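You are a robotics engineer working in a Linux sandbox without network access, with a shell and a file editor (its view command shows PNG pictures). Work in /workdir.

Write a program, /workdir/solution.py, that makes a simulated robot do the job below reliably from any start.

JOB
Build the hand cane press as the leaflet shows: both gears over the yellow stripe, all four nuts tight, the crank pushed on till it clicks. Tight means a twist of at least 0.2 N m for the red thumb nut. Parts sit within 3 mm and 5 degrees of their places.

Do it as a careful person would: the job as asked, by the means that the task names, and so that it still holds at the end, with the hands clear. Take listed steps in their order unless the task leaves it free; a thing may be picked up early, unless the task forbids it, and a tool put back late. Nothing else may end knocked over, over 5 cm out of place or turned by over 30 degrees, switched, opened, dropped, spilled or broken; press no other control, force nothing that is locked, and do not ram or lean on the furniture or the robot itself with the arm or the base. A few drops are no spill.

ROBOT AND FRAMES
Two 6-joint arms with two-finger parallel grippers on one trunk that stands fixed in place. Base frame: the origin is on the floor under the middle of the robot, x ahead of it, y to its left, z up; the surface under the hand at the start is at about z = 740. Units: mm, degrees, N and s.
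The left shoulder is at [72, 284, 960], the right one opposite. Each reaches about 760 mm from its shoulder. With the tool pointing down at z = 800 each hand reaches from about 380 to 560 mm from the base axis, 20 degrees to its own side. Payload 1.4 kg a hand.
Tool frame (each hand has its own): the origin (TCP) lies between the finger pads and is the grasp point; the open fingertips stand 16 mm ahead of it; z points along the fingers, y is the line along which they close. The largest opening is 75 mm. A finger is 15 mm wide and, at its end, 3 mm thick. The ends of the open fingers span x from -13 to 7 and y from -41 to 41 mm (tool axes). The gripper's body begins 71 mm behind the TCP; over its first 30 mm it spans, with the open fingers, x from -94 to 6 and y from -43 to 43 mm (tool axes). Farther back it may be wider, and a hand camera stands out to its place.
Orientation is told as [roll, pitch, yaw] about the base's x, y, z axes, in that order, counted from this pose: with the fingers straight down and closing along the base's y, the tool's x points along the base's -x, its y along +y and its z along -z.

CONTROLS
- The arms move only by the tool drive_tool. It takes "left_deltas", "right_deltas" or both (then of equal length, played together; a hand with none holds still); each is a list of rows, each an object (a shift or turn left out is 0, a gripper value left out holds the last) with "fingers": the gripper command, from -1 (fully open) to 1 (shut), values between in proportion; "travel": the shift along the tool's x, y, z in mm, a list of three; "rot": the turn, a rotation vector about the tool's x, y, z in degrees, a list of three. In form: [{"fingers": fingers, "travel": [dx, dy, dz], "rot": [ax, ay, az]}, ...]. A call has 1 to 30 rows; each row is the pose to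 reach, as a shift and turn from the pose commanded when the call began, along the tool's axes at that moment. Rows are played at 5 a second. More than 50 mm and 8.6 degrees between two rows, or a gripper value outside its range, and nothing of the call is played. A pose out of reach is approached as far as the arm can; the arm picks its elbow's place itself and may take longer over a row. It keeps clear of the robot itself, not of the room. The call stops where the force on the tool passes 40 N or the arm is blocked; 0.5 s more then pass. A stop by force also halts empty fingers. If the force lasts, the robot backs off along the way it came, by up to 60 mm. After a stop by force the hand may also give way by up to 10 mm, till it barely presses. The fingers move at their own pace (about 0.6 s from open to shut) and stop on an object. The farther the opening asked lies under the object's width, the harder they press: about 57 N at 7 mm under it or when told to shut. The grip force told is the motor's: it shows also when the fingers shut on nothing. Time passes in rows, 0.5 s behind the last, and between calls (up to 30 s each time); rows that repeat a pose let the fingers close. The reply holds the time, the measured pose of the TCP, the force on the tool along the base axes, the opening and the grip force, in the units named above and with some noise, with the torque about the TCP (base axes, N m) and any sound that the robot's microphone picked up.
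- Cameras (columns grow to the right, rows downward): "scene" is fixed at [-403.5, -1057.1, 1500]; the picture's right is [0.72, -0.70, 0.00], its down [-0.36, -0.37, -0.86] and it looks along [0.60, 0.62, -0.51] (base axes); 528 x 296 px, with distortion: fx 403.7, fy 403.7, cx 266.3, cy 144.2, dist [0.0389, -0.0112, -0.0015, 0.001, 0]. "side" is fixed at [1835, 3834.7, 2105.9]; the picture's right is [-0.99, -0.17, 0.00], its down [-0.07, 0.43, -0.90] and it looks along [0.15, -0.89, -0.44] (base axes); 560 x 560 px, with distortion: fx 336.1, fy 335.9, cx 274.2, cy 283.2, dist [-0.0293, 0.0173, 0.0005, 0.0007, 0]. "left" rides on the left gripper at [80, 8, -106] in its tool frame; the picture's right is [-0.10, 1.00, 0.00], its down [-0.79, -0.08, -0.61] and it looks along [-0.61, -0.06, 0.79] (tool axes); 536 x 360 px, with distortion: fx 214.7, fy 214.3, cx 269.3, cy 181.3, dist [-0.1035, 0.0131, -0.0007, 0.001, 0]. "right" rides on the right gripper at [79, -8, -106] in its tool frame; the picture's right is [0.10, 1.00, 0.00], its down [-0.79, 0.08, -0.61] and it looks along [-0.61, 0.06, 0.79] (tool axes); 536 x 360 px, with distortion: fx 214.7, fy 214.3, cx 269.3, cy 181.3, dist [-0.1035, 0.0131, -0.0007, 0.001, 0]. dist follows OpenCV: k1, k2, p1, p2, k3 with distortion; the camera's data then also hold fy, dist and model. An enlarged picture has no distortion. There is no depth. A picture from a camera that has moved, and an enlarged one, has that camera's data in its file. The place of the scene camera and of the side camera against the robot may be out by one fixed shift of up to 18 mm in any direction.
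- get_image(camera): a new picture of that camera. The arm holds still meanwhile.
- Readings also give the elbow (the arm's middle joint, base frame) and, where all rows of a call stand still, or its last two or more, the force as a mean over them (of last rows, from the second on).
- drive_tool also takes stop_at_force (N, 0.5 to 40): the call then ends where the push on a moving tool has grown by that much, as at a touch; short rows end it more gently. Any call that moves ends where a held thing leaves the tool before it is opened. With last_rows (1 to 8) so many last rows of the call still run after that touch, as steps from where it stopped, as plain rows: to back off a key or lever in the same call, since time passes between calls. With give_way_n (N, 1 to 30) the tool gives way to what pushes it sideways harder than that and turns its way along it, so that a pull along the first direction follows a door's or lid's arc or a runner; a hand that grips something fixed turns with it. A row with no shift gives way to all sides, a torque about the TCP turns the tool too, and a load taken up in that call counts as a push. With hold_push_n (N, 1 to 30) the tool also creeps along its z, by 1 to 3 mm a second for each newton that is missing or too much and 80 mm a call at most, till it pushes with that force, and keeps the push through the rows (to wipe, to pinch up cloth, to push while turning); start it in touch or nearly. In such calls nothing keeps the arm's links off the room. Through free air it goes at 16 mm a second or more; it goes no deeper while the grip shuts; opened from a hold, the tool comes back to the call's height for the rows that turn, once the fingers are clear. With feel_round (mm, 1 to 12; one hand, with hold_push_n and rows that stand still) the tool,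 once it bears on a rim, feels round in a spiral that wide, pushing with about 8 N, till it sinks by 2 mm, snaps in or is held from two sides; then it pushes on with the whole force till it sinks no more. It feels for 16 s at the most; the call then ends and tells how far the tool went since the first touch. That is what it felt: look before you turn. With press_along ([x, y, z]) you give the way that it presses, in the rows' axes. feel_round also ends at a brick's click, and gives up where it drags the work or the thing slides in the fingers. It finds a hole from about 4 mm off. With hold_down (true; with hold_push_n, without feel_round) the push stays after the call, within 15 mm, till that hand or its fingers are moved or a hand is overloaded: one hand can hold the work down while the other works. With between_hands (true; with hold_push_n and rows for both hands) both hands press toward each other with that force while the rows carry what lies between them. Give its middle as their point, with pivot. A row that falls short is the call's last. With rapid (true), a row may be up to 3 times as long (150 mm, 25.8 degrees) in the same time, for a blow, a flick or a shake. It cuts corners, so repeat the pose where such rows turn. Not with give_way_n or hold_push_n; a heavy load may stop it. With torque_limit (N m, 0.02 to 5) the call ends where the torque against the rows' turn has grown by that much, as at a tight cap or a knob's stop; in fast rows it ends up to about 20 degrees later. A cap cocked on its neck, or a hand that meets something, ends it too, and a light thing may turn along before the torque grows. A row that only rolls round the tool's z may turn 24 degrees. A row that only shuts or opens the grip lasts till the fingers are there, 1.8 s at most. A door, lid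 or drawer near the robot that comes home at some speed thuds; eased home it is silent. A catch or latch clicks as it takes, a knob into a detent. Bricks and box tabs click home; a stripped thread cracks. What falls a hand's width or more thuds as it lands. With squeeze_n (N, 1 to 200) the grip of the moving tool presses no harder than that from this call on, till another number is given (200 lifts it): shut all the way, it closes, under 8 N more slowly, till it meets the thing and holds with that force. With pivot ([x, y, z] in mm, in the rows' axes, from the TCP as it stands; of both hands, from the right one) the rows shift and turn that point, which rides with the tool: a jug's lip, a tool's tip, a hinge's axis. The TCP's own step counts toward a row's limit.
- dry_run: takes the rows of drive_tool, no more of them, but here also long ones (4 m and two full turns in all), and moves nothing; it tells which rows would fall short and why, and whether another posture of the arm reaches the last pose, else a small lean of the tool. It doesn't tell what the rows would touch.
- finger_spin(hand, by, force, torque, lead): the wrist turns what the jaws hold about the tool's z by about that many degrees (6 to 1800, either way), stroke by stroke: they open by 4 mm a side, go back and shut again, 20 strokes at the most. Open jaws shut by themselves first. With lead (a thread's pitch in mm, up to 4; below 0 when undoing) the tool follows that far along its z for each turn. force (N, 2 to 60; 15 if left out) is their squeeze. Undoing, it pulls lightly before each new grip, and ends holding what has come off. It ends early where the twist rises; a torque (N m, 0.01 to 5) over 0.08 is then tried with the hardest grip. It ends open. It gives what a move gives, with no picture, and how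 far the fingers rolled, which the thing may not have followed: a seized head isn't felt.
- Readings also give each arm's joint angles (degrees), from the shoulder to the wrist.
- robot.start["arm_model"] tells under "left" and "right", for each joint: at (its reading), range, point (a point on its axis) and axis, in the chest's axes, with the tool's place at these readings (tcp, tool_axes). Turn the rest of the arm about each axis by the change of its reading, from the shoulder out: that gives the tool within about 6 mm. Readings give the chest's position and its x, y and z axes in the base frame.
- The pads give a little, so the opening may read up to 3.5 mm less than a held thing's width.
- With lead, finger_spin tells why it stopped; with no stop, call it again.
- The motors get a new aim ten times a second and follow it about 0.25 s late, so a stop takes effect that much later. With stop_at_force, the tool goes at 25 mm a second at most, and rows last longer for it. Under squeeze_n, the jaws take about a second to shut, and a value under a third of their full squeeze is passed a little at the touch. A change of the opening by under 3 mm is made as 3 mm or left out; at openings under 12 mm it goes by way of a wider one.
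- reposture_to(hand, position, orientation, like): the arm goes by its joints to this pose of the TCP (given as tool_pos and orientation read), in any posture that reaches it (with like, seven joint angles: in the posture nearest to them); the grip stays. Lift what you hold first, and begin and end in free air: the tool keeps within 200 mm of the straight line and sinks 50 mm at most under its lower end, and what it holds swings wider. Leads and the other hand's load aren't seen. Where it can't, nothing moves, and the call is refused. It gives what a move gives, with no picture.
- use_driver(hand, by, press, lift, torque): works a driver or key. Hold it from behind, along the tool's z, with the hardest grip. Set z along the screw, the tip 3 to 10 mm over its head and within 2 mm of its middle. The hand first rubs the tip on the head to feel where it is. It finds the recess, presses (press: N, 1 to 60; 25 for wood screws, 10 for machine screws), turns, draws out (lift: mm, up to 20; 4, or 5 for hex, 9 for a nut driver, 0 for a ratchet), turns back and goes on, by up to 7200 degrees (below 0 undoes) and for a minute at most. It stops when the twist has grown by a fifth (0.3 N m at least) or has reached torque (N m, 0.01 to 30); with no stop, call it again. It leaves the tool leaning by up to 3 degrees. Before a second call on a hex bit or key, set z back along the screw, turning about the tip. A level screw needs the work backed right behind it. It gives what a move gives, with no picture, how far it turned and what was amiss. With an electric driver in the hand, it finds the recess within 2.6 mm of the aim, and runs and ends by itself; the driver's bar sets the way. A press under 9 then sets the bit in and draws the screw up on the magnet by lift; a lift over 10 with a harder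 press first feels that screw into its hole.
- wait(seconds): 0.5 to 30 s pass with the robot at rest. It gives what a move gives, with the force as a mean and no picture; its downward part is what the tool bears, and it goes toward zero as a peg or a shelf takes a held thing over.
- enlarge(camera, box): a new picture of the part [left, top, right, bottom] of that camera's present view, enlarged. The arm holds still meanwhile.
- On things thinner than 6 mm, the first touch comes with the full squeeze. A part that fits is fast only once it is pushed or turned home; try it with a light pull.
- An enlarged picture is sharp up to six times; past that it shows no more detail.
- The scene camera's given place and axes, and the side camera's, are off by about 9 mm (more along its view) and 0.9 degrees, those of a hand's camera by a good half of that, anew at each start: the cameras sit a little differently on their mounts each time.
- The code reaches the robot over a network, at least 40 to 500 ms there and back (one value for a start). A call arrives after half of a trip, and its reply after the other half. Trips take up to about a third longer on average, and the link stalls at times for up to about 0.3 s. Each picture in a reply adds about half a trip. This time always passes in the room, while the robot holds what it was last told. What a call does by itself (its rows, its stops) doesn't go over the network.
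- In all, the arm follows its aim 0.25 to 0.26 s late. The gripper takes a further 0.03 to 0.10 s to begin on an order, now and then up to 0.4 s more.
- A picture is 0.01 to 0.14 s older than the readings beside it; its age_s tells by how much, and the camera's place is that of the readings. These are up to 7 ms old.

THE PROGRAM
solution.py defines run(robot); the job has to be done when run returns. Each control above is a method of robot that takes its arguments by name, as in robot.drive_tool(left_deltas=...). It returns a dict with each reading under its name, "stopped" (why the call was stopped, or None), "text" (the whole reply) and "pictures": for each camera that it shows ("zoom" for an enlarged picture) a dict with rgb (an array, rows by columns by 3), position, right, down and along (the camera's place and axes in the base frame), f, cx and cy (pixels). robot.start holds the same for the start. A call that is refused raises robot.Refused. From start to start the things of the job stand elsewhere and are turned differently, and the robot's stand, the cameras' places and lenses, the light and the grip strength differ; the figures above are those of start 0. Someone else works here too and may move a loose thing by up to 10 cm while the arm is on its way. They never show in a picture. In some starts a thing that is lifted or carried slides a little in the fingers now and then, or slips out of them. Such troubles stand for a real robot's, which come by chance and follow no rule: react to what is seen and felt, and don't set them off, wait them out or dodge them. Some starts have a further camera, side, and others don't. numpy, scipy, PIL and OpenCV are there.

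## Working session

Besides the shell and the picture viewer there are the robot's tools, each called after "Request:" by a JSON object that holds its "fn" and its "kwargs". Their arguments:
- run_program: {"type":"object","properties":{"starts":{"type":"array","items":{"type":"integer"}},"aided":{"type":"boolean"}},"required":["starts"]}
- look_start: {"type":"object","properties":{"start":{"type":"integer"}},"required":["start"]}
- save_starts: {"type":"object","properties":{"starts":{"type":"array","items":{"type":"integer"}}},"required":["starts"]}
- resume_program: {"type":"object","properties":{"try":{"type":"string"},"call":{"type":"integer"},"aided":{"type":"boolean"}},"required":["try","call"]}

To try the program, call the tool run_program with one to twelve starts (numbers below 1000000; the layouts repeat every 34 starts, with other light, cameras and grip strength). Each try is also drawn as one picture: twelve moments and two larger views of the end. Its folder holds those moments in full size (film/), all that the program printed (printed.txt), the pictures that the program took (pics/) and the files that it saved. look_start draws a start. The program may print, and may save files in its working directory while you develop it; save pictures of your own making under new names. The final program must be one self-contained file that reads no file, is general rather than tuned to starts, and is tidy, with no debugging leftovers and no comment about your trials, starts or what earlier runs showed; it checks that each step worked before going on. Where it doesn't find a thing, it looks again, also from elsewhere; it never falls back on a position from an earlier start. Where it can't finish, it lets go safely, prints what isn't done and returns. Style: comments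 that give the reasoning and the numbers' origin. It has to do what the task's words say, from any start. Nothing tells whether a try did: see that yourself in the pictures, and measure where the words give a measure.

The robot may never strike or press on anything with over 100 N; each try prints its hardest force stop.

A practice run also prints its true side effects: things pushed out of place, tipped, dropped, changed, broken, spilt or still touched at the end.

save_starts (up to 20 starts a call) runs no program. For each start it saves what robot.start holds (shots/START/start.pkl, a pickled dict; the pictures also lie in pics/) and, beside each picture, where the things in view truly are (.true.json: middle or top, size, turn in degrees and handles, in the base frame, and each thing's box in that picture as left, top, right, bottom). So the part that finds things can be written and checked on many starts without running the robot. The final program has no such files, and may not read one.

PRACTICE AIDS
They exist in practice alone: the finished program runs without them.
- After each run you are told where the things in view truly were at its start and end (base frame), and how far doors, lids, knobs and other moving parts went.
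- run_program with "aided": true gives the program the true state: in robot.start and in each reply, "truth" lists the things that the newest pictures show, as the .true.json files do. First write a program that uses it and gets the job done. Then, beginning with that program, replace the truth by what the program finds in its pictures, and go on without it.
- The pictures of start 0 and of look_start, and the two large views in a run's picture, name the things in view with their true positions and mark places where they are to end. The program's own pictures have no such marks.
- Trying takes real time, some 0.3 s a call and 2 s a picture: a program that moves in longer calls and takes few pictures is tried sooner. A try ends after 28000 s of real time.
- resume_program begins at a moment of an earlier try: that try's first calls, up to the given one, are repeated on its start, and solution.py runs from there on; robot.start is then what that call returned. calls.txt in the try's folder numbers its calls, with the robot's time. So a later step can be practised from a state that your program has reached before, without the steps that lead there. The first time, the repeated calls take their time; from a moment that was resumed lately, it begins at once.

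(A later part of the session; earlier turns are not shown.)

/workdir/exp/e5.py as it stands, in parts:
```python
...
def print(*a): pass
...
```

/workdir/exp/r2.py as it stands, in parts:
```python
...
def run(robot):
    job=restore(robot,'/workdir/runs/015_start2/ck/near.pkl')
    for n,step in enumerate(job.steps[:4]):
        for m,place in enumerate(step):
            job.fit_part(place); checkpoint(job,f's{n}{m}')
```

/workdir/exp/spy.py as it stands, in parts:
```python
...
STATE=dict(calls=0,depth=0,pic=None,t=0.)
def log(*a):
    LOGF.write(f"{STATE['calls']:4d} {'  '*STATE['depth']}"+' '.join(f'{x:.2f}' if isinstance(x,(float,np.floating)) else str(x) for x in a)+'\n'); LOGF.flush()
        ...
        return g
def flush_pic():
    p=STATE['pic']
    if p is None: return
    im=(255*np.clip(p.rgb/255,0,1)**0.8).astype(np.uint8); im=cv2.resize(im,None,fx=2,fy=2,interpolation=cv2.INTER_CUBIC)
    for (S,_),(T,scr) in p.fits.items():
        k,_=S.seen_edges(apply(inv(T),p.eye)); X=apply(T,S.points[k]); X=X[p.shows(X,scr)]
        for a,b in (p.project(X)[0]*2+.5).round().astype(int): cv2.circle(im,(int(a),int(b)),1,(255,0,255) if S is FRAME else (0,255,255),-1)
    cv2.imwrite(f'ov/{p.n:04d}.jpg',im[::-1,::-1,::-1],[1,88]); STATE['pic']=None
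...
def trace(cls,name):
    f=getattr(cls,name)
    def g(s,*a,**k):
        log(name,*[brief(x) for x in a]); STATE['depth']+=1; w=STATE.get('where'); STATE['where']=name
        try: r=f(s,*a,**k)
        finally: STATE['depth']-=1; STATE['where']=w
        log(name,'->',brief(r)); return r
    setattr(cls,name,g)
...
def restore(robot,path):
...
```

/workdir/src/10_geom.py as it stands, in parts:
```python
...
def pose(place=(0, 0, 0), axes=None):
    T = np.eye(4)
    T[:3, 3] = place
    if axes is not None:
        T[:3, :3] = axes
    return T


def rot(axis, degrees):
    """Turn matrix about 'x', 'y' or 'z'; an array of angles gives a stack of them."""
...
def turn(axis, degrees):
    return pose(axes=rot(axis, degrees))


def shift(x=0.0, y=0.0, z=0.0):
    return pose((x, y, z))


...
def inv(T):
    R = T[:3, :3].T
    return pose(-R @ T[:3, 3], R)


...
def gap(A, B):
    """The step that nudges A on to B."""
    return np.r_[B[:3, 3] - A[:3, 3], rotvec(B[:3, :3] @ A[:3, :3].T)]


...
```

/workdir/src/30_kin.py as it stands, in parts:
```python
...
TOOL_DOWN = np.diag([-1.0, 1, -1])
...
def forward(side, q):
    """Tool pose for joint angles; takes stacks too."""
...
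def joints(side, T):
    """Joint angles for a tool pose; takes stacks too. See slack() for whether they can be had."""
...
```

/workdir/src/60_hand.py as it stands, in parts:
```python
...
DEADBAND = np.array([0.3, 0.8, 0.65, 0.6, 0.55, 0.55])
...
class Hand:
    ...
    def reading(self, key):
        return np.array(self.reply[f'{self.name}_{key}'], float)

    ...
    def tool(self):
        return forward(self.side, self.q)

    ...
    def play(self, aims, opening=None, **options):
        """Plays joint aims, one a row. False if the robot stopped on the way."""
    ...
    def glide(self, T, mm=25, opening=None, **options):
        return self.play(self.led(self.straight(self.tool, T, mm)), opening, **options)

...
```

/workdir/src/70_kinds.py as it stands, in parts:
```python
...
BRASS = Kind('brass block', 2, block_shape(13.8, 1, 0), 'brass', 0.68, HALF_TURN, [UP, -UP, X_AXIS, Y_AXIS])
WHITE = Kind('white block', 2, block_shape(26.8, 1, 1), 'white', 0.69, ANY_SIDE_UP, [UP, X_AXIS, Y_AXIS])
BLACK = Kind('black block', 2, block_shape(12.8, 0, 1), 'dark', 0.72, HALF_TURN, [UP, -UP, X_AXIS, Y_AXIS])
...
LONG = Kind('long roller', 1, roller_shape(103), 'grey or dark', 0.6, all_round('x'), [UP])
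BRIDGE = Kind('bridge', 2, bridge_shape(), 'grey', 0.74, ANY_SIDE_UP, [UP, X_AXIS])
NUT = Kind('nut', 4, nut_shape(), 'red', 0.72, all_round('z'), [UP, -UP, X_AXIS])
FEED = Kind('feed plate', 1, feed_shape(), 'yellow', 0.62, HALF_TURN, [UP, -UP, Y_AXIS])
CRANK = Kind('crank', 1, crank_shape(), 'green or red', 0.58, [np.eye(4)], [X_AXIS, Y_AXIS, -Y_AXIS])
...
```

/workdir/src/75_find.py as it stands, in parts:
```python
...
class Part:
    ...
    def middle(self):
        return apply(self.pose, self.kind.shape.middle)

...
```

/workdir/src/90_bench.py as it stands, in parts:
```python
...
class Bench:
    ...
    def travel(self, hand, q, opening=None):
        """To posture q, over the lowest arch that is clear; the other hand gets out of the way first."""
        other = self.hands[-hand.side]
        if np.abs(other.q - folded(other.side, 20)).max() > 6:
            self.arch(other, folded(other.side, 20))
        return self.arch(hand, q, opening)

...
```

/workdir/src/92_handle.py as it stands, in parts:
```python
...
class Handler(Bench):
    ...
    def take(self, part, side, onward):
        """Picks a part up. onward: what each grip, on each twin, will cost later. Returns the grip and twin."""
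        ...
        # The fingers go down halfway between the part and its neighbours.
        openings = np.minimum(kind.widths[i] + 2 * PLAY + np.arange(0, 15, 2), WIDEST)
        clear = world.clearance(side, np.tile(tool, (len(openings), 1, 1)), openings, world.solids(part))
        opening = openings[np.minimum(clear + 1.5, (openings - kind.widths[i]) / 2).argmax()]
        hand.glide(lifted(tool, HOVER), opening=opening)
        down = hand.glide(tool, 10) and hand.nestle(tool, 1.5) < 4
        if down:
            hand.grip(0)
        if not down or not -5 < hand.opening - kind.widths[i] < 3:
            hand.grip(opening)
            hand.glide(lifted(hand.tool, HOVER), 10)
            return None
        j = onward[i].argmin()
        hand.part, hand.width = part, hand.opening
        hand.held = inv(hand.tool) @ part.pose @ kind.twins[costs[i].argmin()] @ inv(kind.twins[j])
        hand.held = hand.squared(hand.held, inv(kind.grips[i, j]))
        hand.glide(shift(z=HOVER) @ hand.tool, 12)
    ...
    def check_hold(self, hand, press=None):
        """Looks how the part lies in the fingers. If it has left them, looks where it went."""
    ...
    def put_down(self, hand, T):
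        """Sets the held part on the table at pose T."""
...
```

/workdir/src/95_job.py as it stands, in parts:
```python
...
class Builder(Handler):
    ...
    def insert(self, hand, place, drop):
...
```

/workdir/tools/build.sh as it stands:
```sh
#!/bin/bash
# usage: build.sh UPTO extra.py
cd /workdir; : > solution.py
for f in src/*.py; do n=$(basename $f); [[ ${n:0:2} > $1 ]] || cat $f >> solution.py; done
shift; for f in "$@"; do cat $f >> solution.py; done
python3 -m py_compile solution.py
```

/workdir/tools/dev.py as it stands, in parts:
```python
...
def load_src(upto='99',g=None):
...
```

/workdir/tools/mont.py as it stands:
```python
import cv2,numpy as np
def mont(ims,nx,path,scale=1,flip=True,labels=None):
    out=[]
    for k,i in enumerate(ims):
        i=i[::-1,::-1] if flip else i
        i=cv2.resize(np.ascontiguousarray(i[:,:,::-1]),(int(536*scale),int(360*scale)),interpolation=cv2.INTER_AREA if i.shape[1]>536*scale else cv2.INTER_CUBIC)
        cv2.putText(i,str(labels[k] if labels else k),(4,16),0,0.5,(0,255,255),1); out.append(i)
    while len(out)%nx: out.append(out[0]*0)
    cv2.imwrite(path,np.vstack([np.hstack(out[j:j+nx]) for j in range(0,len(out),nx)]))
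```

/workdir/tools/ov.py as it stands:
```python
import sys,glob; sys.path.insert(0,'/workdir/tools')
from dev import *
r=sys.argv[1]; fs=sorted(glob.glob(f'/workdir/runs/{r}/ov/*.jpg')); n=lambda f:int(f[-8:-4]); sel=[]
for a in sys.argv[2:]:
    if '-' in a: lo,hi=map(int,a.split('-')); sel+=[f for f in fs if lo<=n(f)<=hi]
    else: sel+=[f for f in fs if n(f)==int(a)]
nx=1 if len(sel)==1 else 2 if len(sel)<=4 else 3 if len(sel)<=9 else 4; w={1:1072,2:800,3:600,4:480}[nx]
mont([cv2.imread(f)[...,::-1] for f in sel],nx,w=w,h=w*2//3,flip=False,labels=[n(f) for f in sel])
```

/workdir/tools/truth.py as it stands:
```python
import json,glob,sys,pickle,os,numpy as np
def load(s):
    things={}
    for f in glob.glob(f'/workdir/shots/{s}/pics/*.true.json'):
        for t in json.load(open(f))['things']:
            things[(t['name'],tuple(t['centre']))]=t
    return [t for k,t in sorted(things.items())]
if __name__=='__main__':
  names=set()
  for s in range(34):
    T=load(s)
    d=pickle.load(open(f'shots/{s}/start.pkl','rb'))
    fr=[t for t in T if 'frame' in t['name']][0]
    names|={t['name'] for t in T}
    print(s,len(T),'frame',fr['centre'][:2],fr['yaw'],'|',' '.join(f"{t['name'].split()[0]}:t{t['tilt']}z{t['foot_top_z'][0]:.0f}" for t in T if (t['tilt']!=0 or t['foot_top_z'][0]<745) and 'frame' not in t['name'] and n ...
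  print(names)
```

View /workdir/view/a.png

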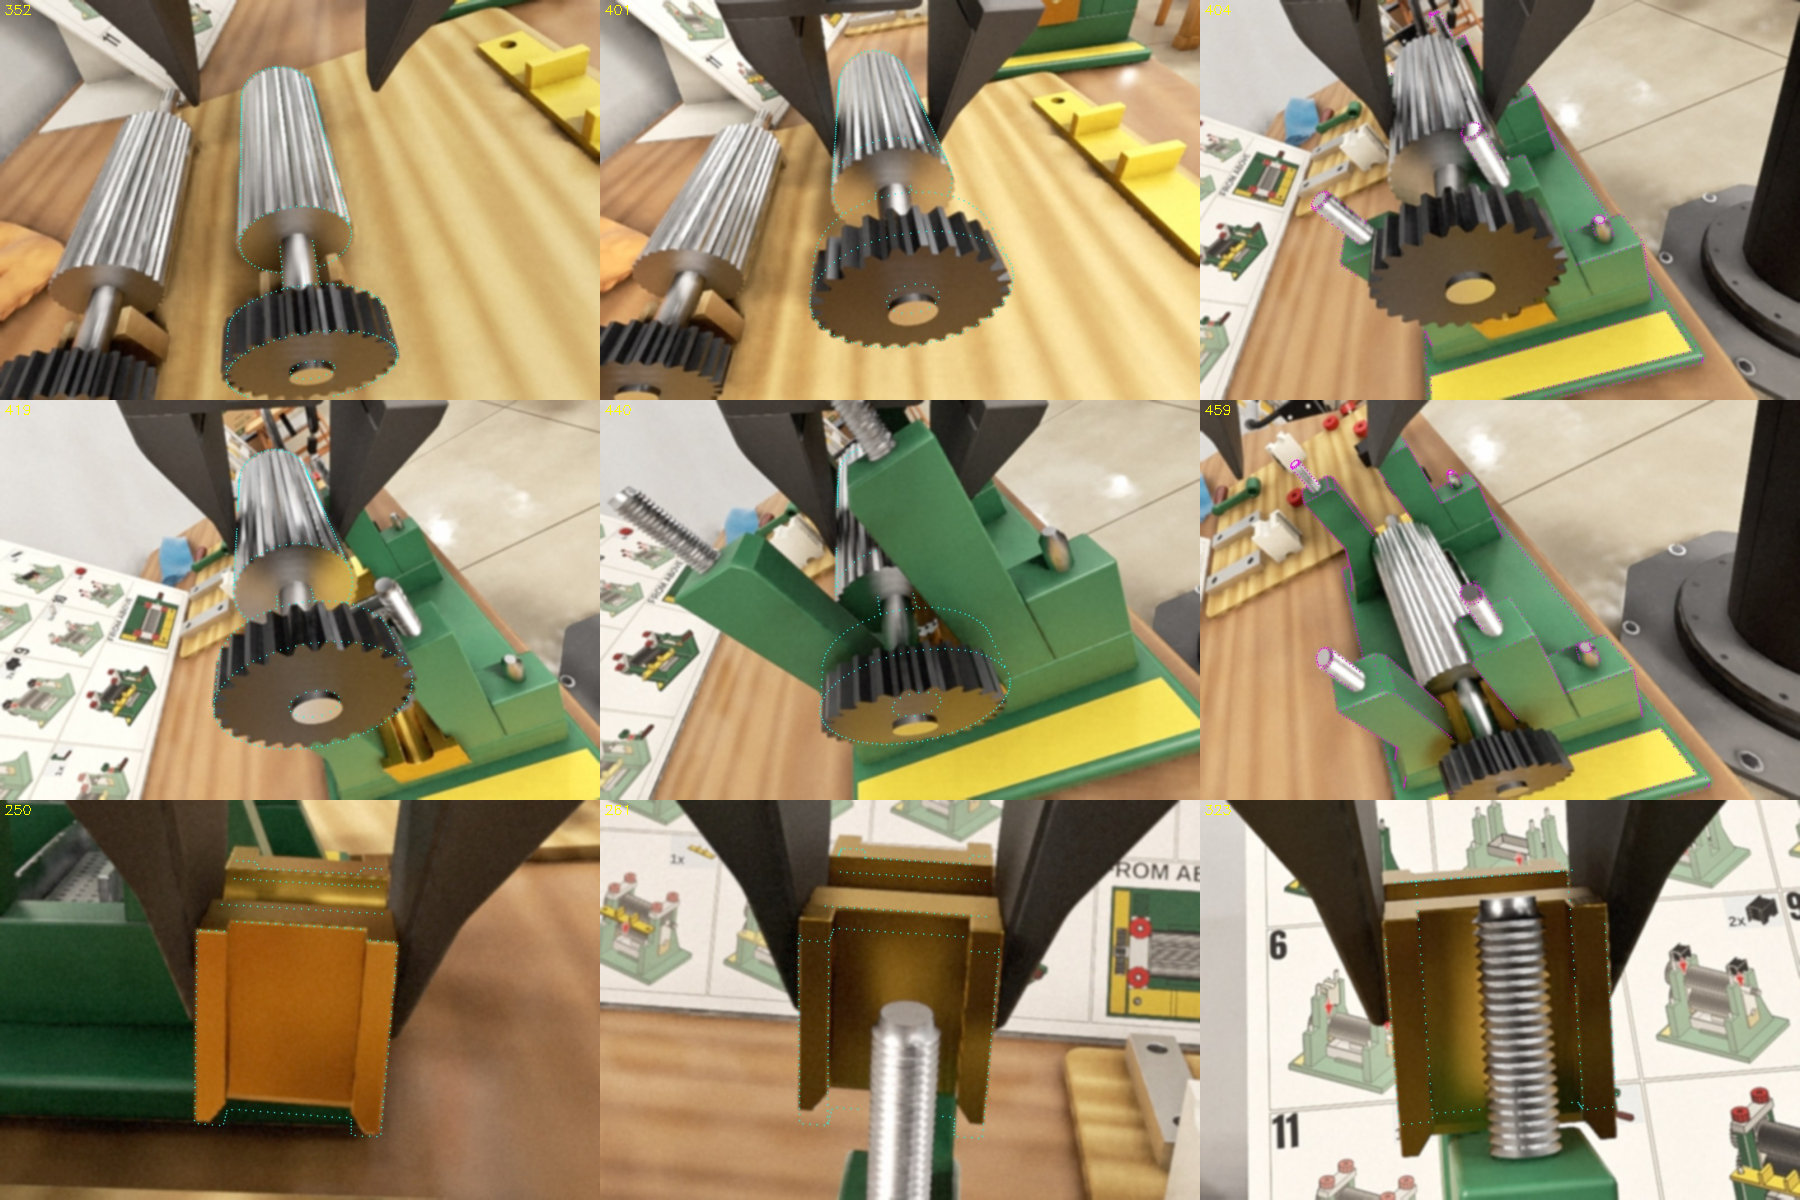

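```bash
cd /workdir; python3 - <<'E'
import sys; sys.path.insert(0,'/workdir/tools')
from truth import load
seen=set()
for t in load(2):
    if t['name'] not in seen: seen.add(t['name']); print({k:v for k,v in t.items() if k in('name','size','centre','yaw','tilt')})
E
python3 - <<'E'
p='/workdir/exp/spy.py'; s=open(p).read()
s=s.replace("JOB=[]\n",'''JOB=[]; TRACE=[]
_take=Hand.take
def take_(s,reply,command):
    _take(s,reply,command); TRACE.append(dict(call=STATE['calls'],side=s.side,q=s.read_q,aim=joints(s.side,s.command),F=s.reading('contact_force'),M=s.reading('ft_torque'),part=s.part.kind.name if s.part else None,where=STATE.get('where'),tag=STATE.get('tag')))
Hand.take=take_
''')
s=s.replace("        flush_pic()\n    return run","        flush_pic(); pickle.dump(TRACE,open('trace.pkl','wb'))\n    return run")
open(p,'w').write(s)
p='/workdir/src/92_handle.py'; s=open(p).read()
s=s.replace("not -5 < hand.opening - kind.widths[i] < 3","not -5 < hand.opening - kind.widths[i] < 4.5")
open(p,'w').write(s)
E
cat > exp/r3.py <<'E'
def friction(job,hand,T):
    q0=joints(hand.side,T); job.travel(hand,q0); rng=np.random.default_rng(0)
    down=joints(hand.side,shift(z=-10)@T)-q0
    for n,s in enumerate((np.sign(down),-np.sign(down),np.sign(down)*(1,-1,1,-1,1,-1))):
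        lead=s*DEADBAND
        for k in range(5):
            q=q0+(rng.normal(0,.15,6) if k>2 else 0); STATE['tag']=('approach',n,k,s,q)
            a=q+lead; hand.play([a-s*(2*DEADBAND+.6)]*2+[a-s*.6,a-s*.3,a])
            log(n,k,'miss',(hand.q-q).round(2).tolist(),gap(forward(hand.side,q),hand.tool),'lead',lead.round(2).tolist())
            lead=lead+q-hand.q
        STATE['tag']=('wait',); hand.take(job.robot.wait(seconds=2),hand.command); log('waited',(hand.q-q).round(2).tolist())
        for k in range(3):
            STATE['tag']=('step',s); hand.play([hand.aim+s*.1]); log('step',(hand.q-q).round(2).tolist())
    STATE['tag']=None
def views(job,hand):
    p=hand.part; T0=hand.tool
    for k in range(2):
        job.check_hold(hand)
        o=job.hands[-hand.side]
        if k==0: hand.glide(shift(z=60)@T0@turn('z',25))
    hand.glide(T0)
@guarded
def run(robot):
    job=restore(robot,'/workdir/runs/015_start2/ck/near.pkl'); w=job.world
    place=job.steps[2][1]; T=w.press@shift(z=200)@place.pose
    hand=job.hands[1]; friction(job,hand,pose(T[:3,3],rot('z',-10)@rot('y',-35)@TOOL_DOWN))
    for kind in (LONG,BRASS,BRASS,WHITE,WHITE,BLACK,BLACK,BRIDGE,BRIDGE,NUT,NUT,FEED,CRANK):
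        ps=[p for p in w.parts if p.kind is kind and not getattr(p,'done',0)]
        if not ps: continue
        part=ps[0]; part.done=1; side=1 if part.middle[1]>100 else -1; hand=job.hands[side]
        on=np.zeros(kind.grips.shape[:2])
        if not job.take(part,side,on): continue
        T=part.pose; g=inv(hand.held)
        back=inv(hand.held); T=shift(z=-0)@part.pose
        j=((T@kind.twins)[:,:3,:3]*(hand.tool@hand.held)[:3,:3]).sum((1,2)).argmax(); T=T@kind.twins[j]
        views(job,hand)
        if kind is LONG: friction(job,hand,shift(z=100)@hand.tool); 
        job.put_down(hand,T)
E
tools/build.sh 99 exp/spy.py exp/r3.py
```

```text
{'name': 'black top block', 'centre': [412.0, -72.0, 761.0], 'size': [25.0, 40.0, 26.0], 'yaw': 46.0, 'tilt': 0}
{'name': 'brass bearing block', 'centre': [506.0, -155.0, 762.0], 'size': [25.0, 40.0, 28.0], 'yaw': -90.0, 'tilt': 0}
{'name': 'clamp bridge', 'centre': [664.0, -155.0, 755.0], 'size': [22.0, 88.0, 14.0], 'yaw': -90.0, 'tilt': 0}
{'name': 'feed plate', 'centre': [447.0, 317.0, 760.0], 'size': [148.0, 31.0, 24.0], 'yaw': -78.0, 'tilt': 0}
{'name': 'hand press frame', 'centre': [613.0, 90.0, 831.0], 'size': [200.0, 160.0, 182.0], 'yaw': -90.0, 'tilt': 0}
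{'name': 'juice pan', 'centre': [428.0, 442.0, 761.0], 'size': [108.0, 58.0, 26.0], 'yaw': 150.0, 'tilt': 8}
{'name': 'long-shafted roller', 'centre': [690.0, 363.0, 780.0], 'size': [53.0, 53.0, 197.0], 'yaw': -117.0, 'tilt': 90}
{'name': 'pulp strainer', 'centre': [536.0, 264.0, 758.0], 'size': [98.0, 48.0, 21.0], 'yaw': -78.0, 'tilt': 0}
{'name': 'red thumb nut', 'centre': [431.0, -217.0, 756.0], 'size': [25.0, 25.0, 16.0], 'yaw': -90.0, 'tilt': 0}
{'name': 'short-shafted roller', 'centre': [599.0, 357.0, 780.0], 'size': [53.0, 53.0, 172.0], 'yaw': -115.0, 'tilt': 90}
{'name': 'white spacer block', 'centre': [555.0, -246.0, 775.0], 'size': [25.0, 40.0, 54.0], 'yaw': 122.0, 'tilt': 0}
```

Request:
{"fn": "resume_program", "kwargs": {"try": "015_start2", "call": 112}}

```text
start 2: the program ran to its end; ended at 444 s after 205 calls; force stops 0; side effects: none; picture: runs/017_start2/film.png
truly, at the start (base frame, mm): short-shafted roller middle [599.0, 357.0, 780.0], turned -115.0 degrees; hand press frame middle [613.0, 90.0, 831.0], turned -90.0 degrees; long-shafted roller middle [690.0, 363.0, 780.0], turned -117.0 degrees; juice pan middle [428.0, 442.0, 761.0], turned 150.0 degrees; pulp strainer middle [536.0, 264.0, 758.0], turned -78.0 degrees; feed plate middle [447.0, 317.0, 760.0], turned -78.0 degrees; brass bearing block middle [509.0, -67.0, 762.0], turned -2.0 degrees; white spacer block middle [581.0, -80.0, 775.0], turned -90.0 degrees; black top block middle [412.0, -72.0, 761.0], turned 46.0 degrees; clamp bridge middle [664.0, -80.0, 755.0], turned -90.0 degrees; brass bearing block middle [506.0, -155.0, 762.0], turned -90.0 degrees; white spacer block middle [555.0, -246.0, 775.0], turned 122.0 degrees; black top block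 middle [431.0, -155.0, 761.0], turned -90.0 degrees; clamp bridge middle [664.0, -155.0, 755.0], turned -90.0 degrees; red thumb nut middle [431.0, -217.0, 756.0], turned -90.0 degrees; red thumb nut middle [438.0, -298.0, 751.0], turned 145.0 degrees
truly, at the end (base frame, mm): short-shafted roller middle [599.0, 357.0, 780.0], turned -143.0 degrees; hand press frame middle [441.0, 89.0, 831.0], turned -89.0 degrees; long-shafted roller middle [690.0, 364.0, 780.0], turned 12.0 degrees; juice pan middle [428.0, 443.0, 761.0], turned 150.0 degrees; pulp strainer middle [536.0, 264.0, 758.0], turned -78.0 degrees; feed plate middle [447.0, 317.0, 760.0], turned -78.0 degrees; brass bearing block middle [507.0, -67.0, 762.0], turned -2.0 degrees; white spacer block middle [583.0, -80.0, 775.0], turned -90.0 degrees; black top block middle [410.0, -74.0, 761.0], turned 47.0 degrees; clamp bridge middle [664.0, -80.0, 755.0], turned -90.0 degrees; brass bearing block middle [505.0, -159.0, 762.0], turned -90.0 degrees; white spacer block middle [555.0, -247.0, 775.0], turned 122.0 degrees; black top block middle [429.0, -157.0, 761.0], turned -90.0 degrees; clamp bridge middle [664.0, -155.0, 755.0], turned -90.0 degrees; red thumb nut middle [430.0, -218.0, 756.0], turned -90.0 degrees; red thumb nut middle [438.0, -299.0, 751.0], turned 144.0 degrees
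```

```bash
cd /workdir; grep -E "^ *[0-9]+ (. . miss|waited|step|take|!!)" runs/017_start2/log.txt | cut -c1-150 | head -90
```

```text
 115 0 0 miss [0.01, -0.06, 0.56, -0.34, 0.16, -0.04] [-1.  -0.  -2.4 -0.1  0.2 -0. ] lead [0.0, 0.8, 0.65, -0.6, 0.0, 0.0]
 116 0 1 miss [0.0, 0.25, 0.14, -0.41, -0.03, -0.11] [ 1.1 -0.5 -1.9 -0.  -0.   0.1] lead [-0.01, 0.86, 0.09, -0.26, -0.16, 0.04]
 117 0 2 miss [0.17, -0.01, -0.3, 0.36, 0.18, 0.02] [ 0.   0.7  1.3 -0.1  0.1  0.1] lead [-0.01, 0.61, -0.05, 0.15, -0.13, 0.15]
 118 0 3 miss [0.04, 0.16, 0.01, 0.02, 0.08, -0.07] [ 0.  -0.  -1.2 -0.   0.2  0. ] lead [-0.18, 0.62, 0.26, -0.22, -0.31, 0.13]
 119 0 4 miss [-0.11, -0.48, 0.05, 0.17, -0.02, 0.15] [-1.3 -0.1  2.7 -0.  -0.3 -0.2] lead [-0.22, 0.46, 0.25, -0.24, -0.39, 0.2]
 120 waited [-0.1, -0.49, 0.1, 0.12, -0.01, 0.16]
 121 step [-0.13, 0.24, -0.09, 0.2, -0.06, 0.08]
 122 step [-0.19, 0.25, 0.01, 0.08, -0.04, 0.11]
 123 step [-0.18, 0.2, 0.12, 0.03, -0.03, 0.12]
 124 1 0 miss [0.16, 0.19, -0.38, 0.54, 0.13, 0.15] [-0.2  1.   0.1  0.1  0.4 -0. ] lead [-0.0, -0.8, -0.65, 0.6, -0.0, -0.0]
 125 1 1 miss [-0.01, -0.09, 0.07, 0.09, 0.05, 0.12] [-0.7  0.1  0.1  0.1  0.1 -0.1] lead [-0.16, -0.99, -0.27, 0.06, -0.13, -0.15]
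 126 1 2 miss [0.02, 0.27, 0.09, -0.1, 0.14, 0.05] [ 0.1 -0.3 -2.2  0.   0.3 -0.1] lead [-0.15, -0.9, -0.34, -0.03, -0.18, -0.27]
 127 1 3 miss [-0.2, -0.11, 0.07, -0.13, -0.1, -0.14] [-0.3 -1.2  0.6 -0.1 -0.2 -0. ] lead [-0.17, -1.17, -0.44, 0.07, -0.31, -0.31]
 128 1 4 miss [-0.18, -0.24, -0.09, 0.11, -0.22, -0.19] [-0.5 -0.6  2.  -0.  -0.3  0.1] lead [0.03, -1.06, -0.5, 0.2, -0.22, -0.17]
 129 waited [-0.18, -0.3, -0.02, 0.0, -0.23, -0.18]
 130 step [-0.16, -0.29, -0.1, 0.08, -0.28, -0.25]
 131 step [-0.19, -0.29, -0.5, 0.38, -0.31, -0.27]
 132 step [-0.2, -0.32, -0.72, 0.43, -0.24, -0.26]
 133 2 0 miss [-0.14, 0.34, -0.09, 0.06, -0.21, -0.18] [ 0.1 -0.7 -1.8  0.2  0.2  0.1] lead [0.0, -0.8, 0.65, 0.6, 0.0, -0.0]
 134 2 1 miss [0.05, -0.58, 0.61, -0.08, 0.15, 0.01] [-2.3  0.9  0.3 -0.1  0.  -0. ] lead [0.14, -1.14, 0.74, 0.54, 0.21, 0.18]
 135 2 2 miss [0.06, 0.49, -0.75, 0.62, 0.07, 0.07] [ 0.8 -0.1  0.2  0.1  0.4 -0. ] lead [0.1, -0.57, 0.13, 0.63, 0.06, 0.17]
 136 2 3 miss [-0.06, -0.69, 0.98, -0.7, 0.11, -0.03] [-1.7 -0.1 -0.2 -0.3 -0.3 -0.1] lead [0.04, -1.06, 0.88, 0.0, -0.01, 0.11]
 137 2 4 miss [0.19, 0.68, -0.68, 0.34, 0.03, -0.01] [ 2.1  0.5 -1.1  0.1  0.3  0.2] lead [0.1, -0.37, -0.11, 0.7, -0.12, 0.13]
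 138 waited [0.18, 0.66, -0.65, 0.34, 0.02, -0.01]
 139 step [0.11, 0.29, -0.4, 0.26, -0.05, -0.06]
 140 step [0.13, 0.19, -0.4, 0.33, 0.12, 0.04]
 141 step [0.22, 0.3, -0.55, 0.98, 0.15, 0.07]
 141 take long roller@[687.5 354.8 782.3] 1 .
 149 take -> None
 149 take brass block@[507.9 -70.5 762. ] -1 .
 160 take -> (95,0)
 169 take brass block@[ 507.  -157.3  762.2] -1 .
 179 take -> (101,0)
 188 take white block@[ 550.  -251.8  775.3] -1 .
 196 take -> (82,0)
 205 take white block@[578.2 -85.8 774.1] -1 .
 214 take -> (70,0)
 223 take black block@[410.3 -74.  760.9] -1 .
 233 take -> (104,0)
 242 take black block@[ 427.3 -159.8  761. ] -1 .
 251 take -> (104,0)
 260 take bridge@[ 675.3 -157.8  755.6] -1 .
 263 take -> None
 263 take bridge@[670.  -85.6 748.6] -1 .
 263 take -> None
 263 take nut@[ 424.5 -220.   760. ] -1 .
 273 take -> (105,0)
 282 take nut@[ 468.3 -285.2  756. ] -1 .
 290 take -> (105,0)
 299 take feed plate@[446.4 313.6 759.7] 1 .
 308 take -> (5,0)
 317 take crank@[ 660.  -254.7  758.4] -1 .
 317 take -> None
```

```bash
cd /workdir; cat > /tmp/k.py <<'E'
import sys; sys.path.insert(0,'/workdir/tools')
from dev import *
load_src('30',globals())
TR=pickle.load(open('/workdir/runs/017_start2/trace.pkl','rb'))
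def jac(side,q):
    T=forward(side,q); J=np.array([gap(T,forward(side,q+0.01*e))/0.01 for e in np.eye(6)]).T
    return J
for side in (1,-1):
    R=[t for t in TR if t['side']==side]
    tau=np.array([jac(side,t['q']).T@np.r_[t['F']*1e-3*57.3,t['M']] for t in R]); lead=np.array([t['aim']-t['q'] for t in R])
    print(side,len(R))
    for j in range(6):
        A=np.c_[lead[:,j],np.ones(len(R))]; c=np.linalg.lstsq(A,tau[:,j],rcond=None)[0]; print(j,c.round(3),(tau[:,j]-A@c).std().round(3),tau[:,j].std().round(3),np.percentile(lead[:,j],[5,50,95]))
E
python3 /tmp/k.py;  awk '$1>=141 && $1<=149 || $1>=260 && $1<=263|| $1>=317' runs/017_start2/log.txt | cut -c1-170| sed 's/lead \[[^]]*\]//'
```

```text
1 47
0 [-0.46 -0.08] 0.324 0.334 [-0.21 -0.03  0.21]
1 [-0.28 -0.04] 0.805 0.839 [-1.15 -0.64  1.01]
2 [-1.23 -0.17] 1.094 1.336 [-1.15  0.1   1.01]
3 [-0.28 -0.23] 0.958 0.971 [-1.09  0.08  0.7 ]
4 [0.14 0.06] 0.126 0.129 [-0.42 -0.13  0.18]
5 [-0.14  0.  ] 0.139 0.143 [-0.37  0.06  0.24]
-1 101
0 [-0.58  0.05] 0.283 0.305 [-0.26  0.05  0.33]
1 [-0.55  0.07] 0.852 1.025 [-1.76 -0.58  1.14]
2 [-0.97  0.17] 1.194 1.383 [-1.13  0.12  1.15]
3 [0.21 0.09] 1.039 1.049 [-1.57 -0.28  0.71]
4 [-0.04 -0.01] 0.109 0.11 [-0.61 -0.05  0.43]
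5 [-0.01  0.01] 0.114 0.114 [-0.42  0.02  0.58]
 141 step [0.22, 0.3, -0.55, 0.98, 0.15, 0.07]
 141 take long roller@[687.5 354.8 782.3] 1 .
 142   left arch [  9.   53.9  66.2  30.   -1.4 -92.5] miss [ 0.   1.1 -1.  -0.1 -0.3  0.1] dq [0.15, -0.11, 0.61, -0.79, 0.16, -0.04]
 142   inspect left long roller@[687.5 354.8 782.3]
 143     fit ['long roller'] 0.52 335 [-2.2 -0.9  2.3  0.   0.8 -0.3]
 143     likeness long roller 0.57 0.95
 143   inspect -> True
 144   left glide [654.5 353.2 838.8] miss [-2.2  0.1 -1.2  0.3  0.3 -0.3] F [ 1.   1.1 -1.4]  open 55.60
 145   left glide [683.2 359.  786.4] miss [-2.2  1.3  1.  -0.   0.2  0.1] F [-10.8  -2.    0. ]  open 55.60
 147   left nestle [683.2 359.  786.4] miss [-1.2  1.5 -4.1 -0.   0.1  0.1] F [ 5.1 -0.6 -1.3]  open 55.60
 148   left grip 56.00 -> 55.60 0.1 moved [ 0.   0.1  0.1 -0.   0.   0. ]
 149   left glide [653.4 354.8 834.8] miss [-3.3 -2.3 -6.  -0.1  0.9 -0.2] F [12.4  2.6 -1.9]  open 55.60
 149 take -> None
 149 take brass block@[507.9 -70.5 762. ] -1 .
 260   right glide [ 427.4 -159.3  824.9] miss [-2.  -1.2 -0.6 -0.1  0.3 -0.1] F [-3.8 -2.  -1.7]  open 36.50
 260 put_down -> None
 260 take bridge@[ 675.3 -157.8  755.6] -1 .
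 261   right arch [14.9 66.  43.3 32.9  9.4 11.7] miss [-0.2  3.2  0.4  0.2  0.3  0.4] dq [0.2, 0.55, -1.3, 0.98, -0.32, 0.04]
 261   inspect right bridge@[ 675.3 -157.8  755.6]
 262     fit ['crank'] 0.62 371 [-2.4  2.5  2.3 -0.   0.7  1.1]
 262     likeness crank 0.52 0.98
 262     fit ['bridge'] 0.56 281 [  5.8   3.4  -6.9 -11.4  -4.6   3.1]
 262     likeness bridge 0.58 1.00
 263     fit ['bridge'] 0.70 191 [-10.9  -0.2  11.5   1.1   0.6  -0.4]
 263     likeness bridge 0.75 0.90
 263     recognise bridge 0.80
 263   inspect -> True
 263 take -> None
 263 take bridge@[670.  -85.6 748.6] -1 .
 263 take -> None
 263 take nut@[ 424.5 -220.   760. ] -1 .
 317   left glide [444.8 312.3 830.6] miss [-0.7  0.6 -0.1  0.1  0.5 -0. ] F [-2.7  0.1 -3.6]  open 59.00
 317 put_down -> None
 317 take crank@[ 660.  -254.7  758.4] -1 .
 317 take -> None
```

```bash
cd /workdir; cat >> /tmp/k.py <<'E'
print()
for side in (1,-1):
    R=[t for t in TR if t['side']==side]; A=[];b=[];AM=[];bM=[]
    for t in R:
        J=jac(side,t['q']); J[:3]*=1e-3*57.3; W=-np.linalg.inv(J.T)*np.radians(t['aim']-t['q'])
        A.append(W[:3]); b.append(t['F']); AM.append(W[3:]); bM.append(t['M'])
    A=np.vstack(A); b=np.concatenate(b); k=np.linalg.lstsq(A,b,rcond=None)[0]; print(k,(b-A@k).std(),b.std())
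    AM=np.vstack(AM); bM=np.concatenate(bM); m=AM@k; print('M',m@bM/(m@m),bM.std(),np.corrcoef(m,bM)[0,1])
E
python3 /tmp/k.py | tail -4; python3 tools/ov.py 017_start2 160 179 196 214 233 251 273 290 308 263 143 262
```

```text
[ 28.9   41.75  23.    -4.93 -35.62  -7.65] 1.9830607620418288 2.8722906921532805
M -0.0241652694320568 0.04608248466159227 -0.2102679491546853
[17.94 28.07 17.71 -4.69 19.07  0.15] 2.5451038040139444 2.991175685332572
M 0.009596910016852906 0.059132944422345145 0.05702652447017818
```

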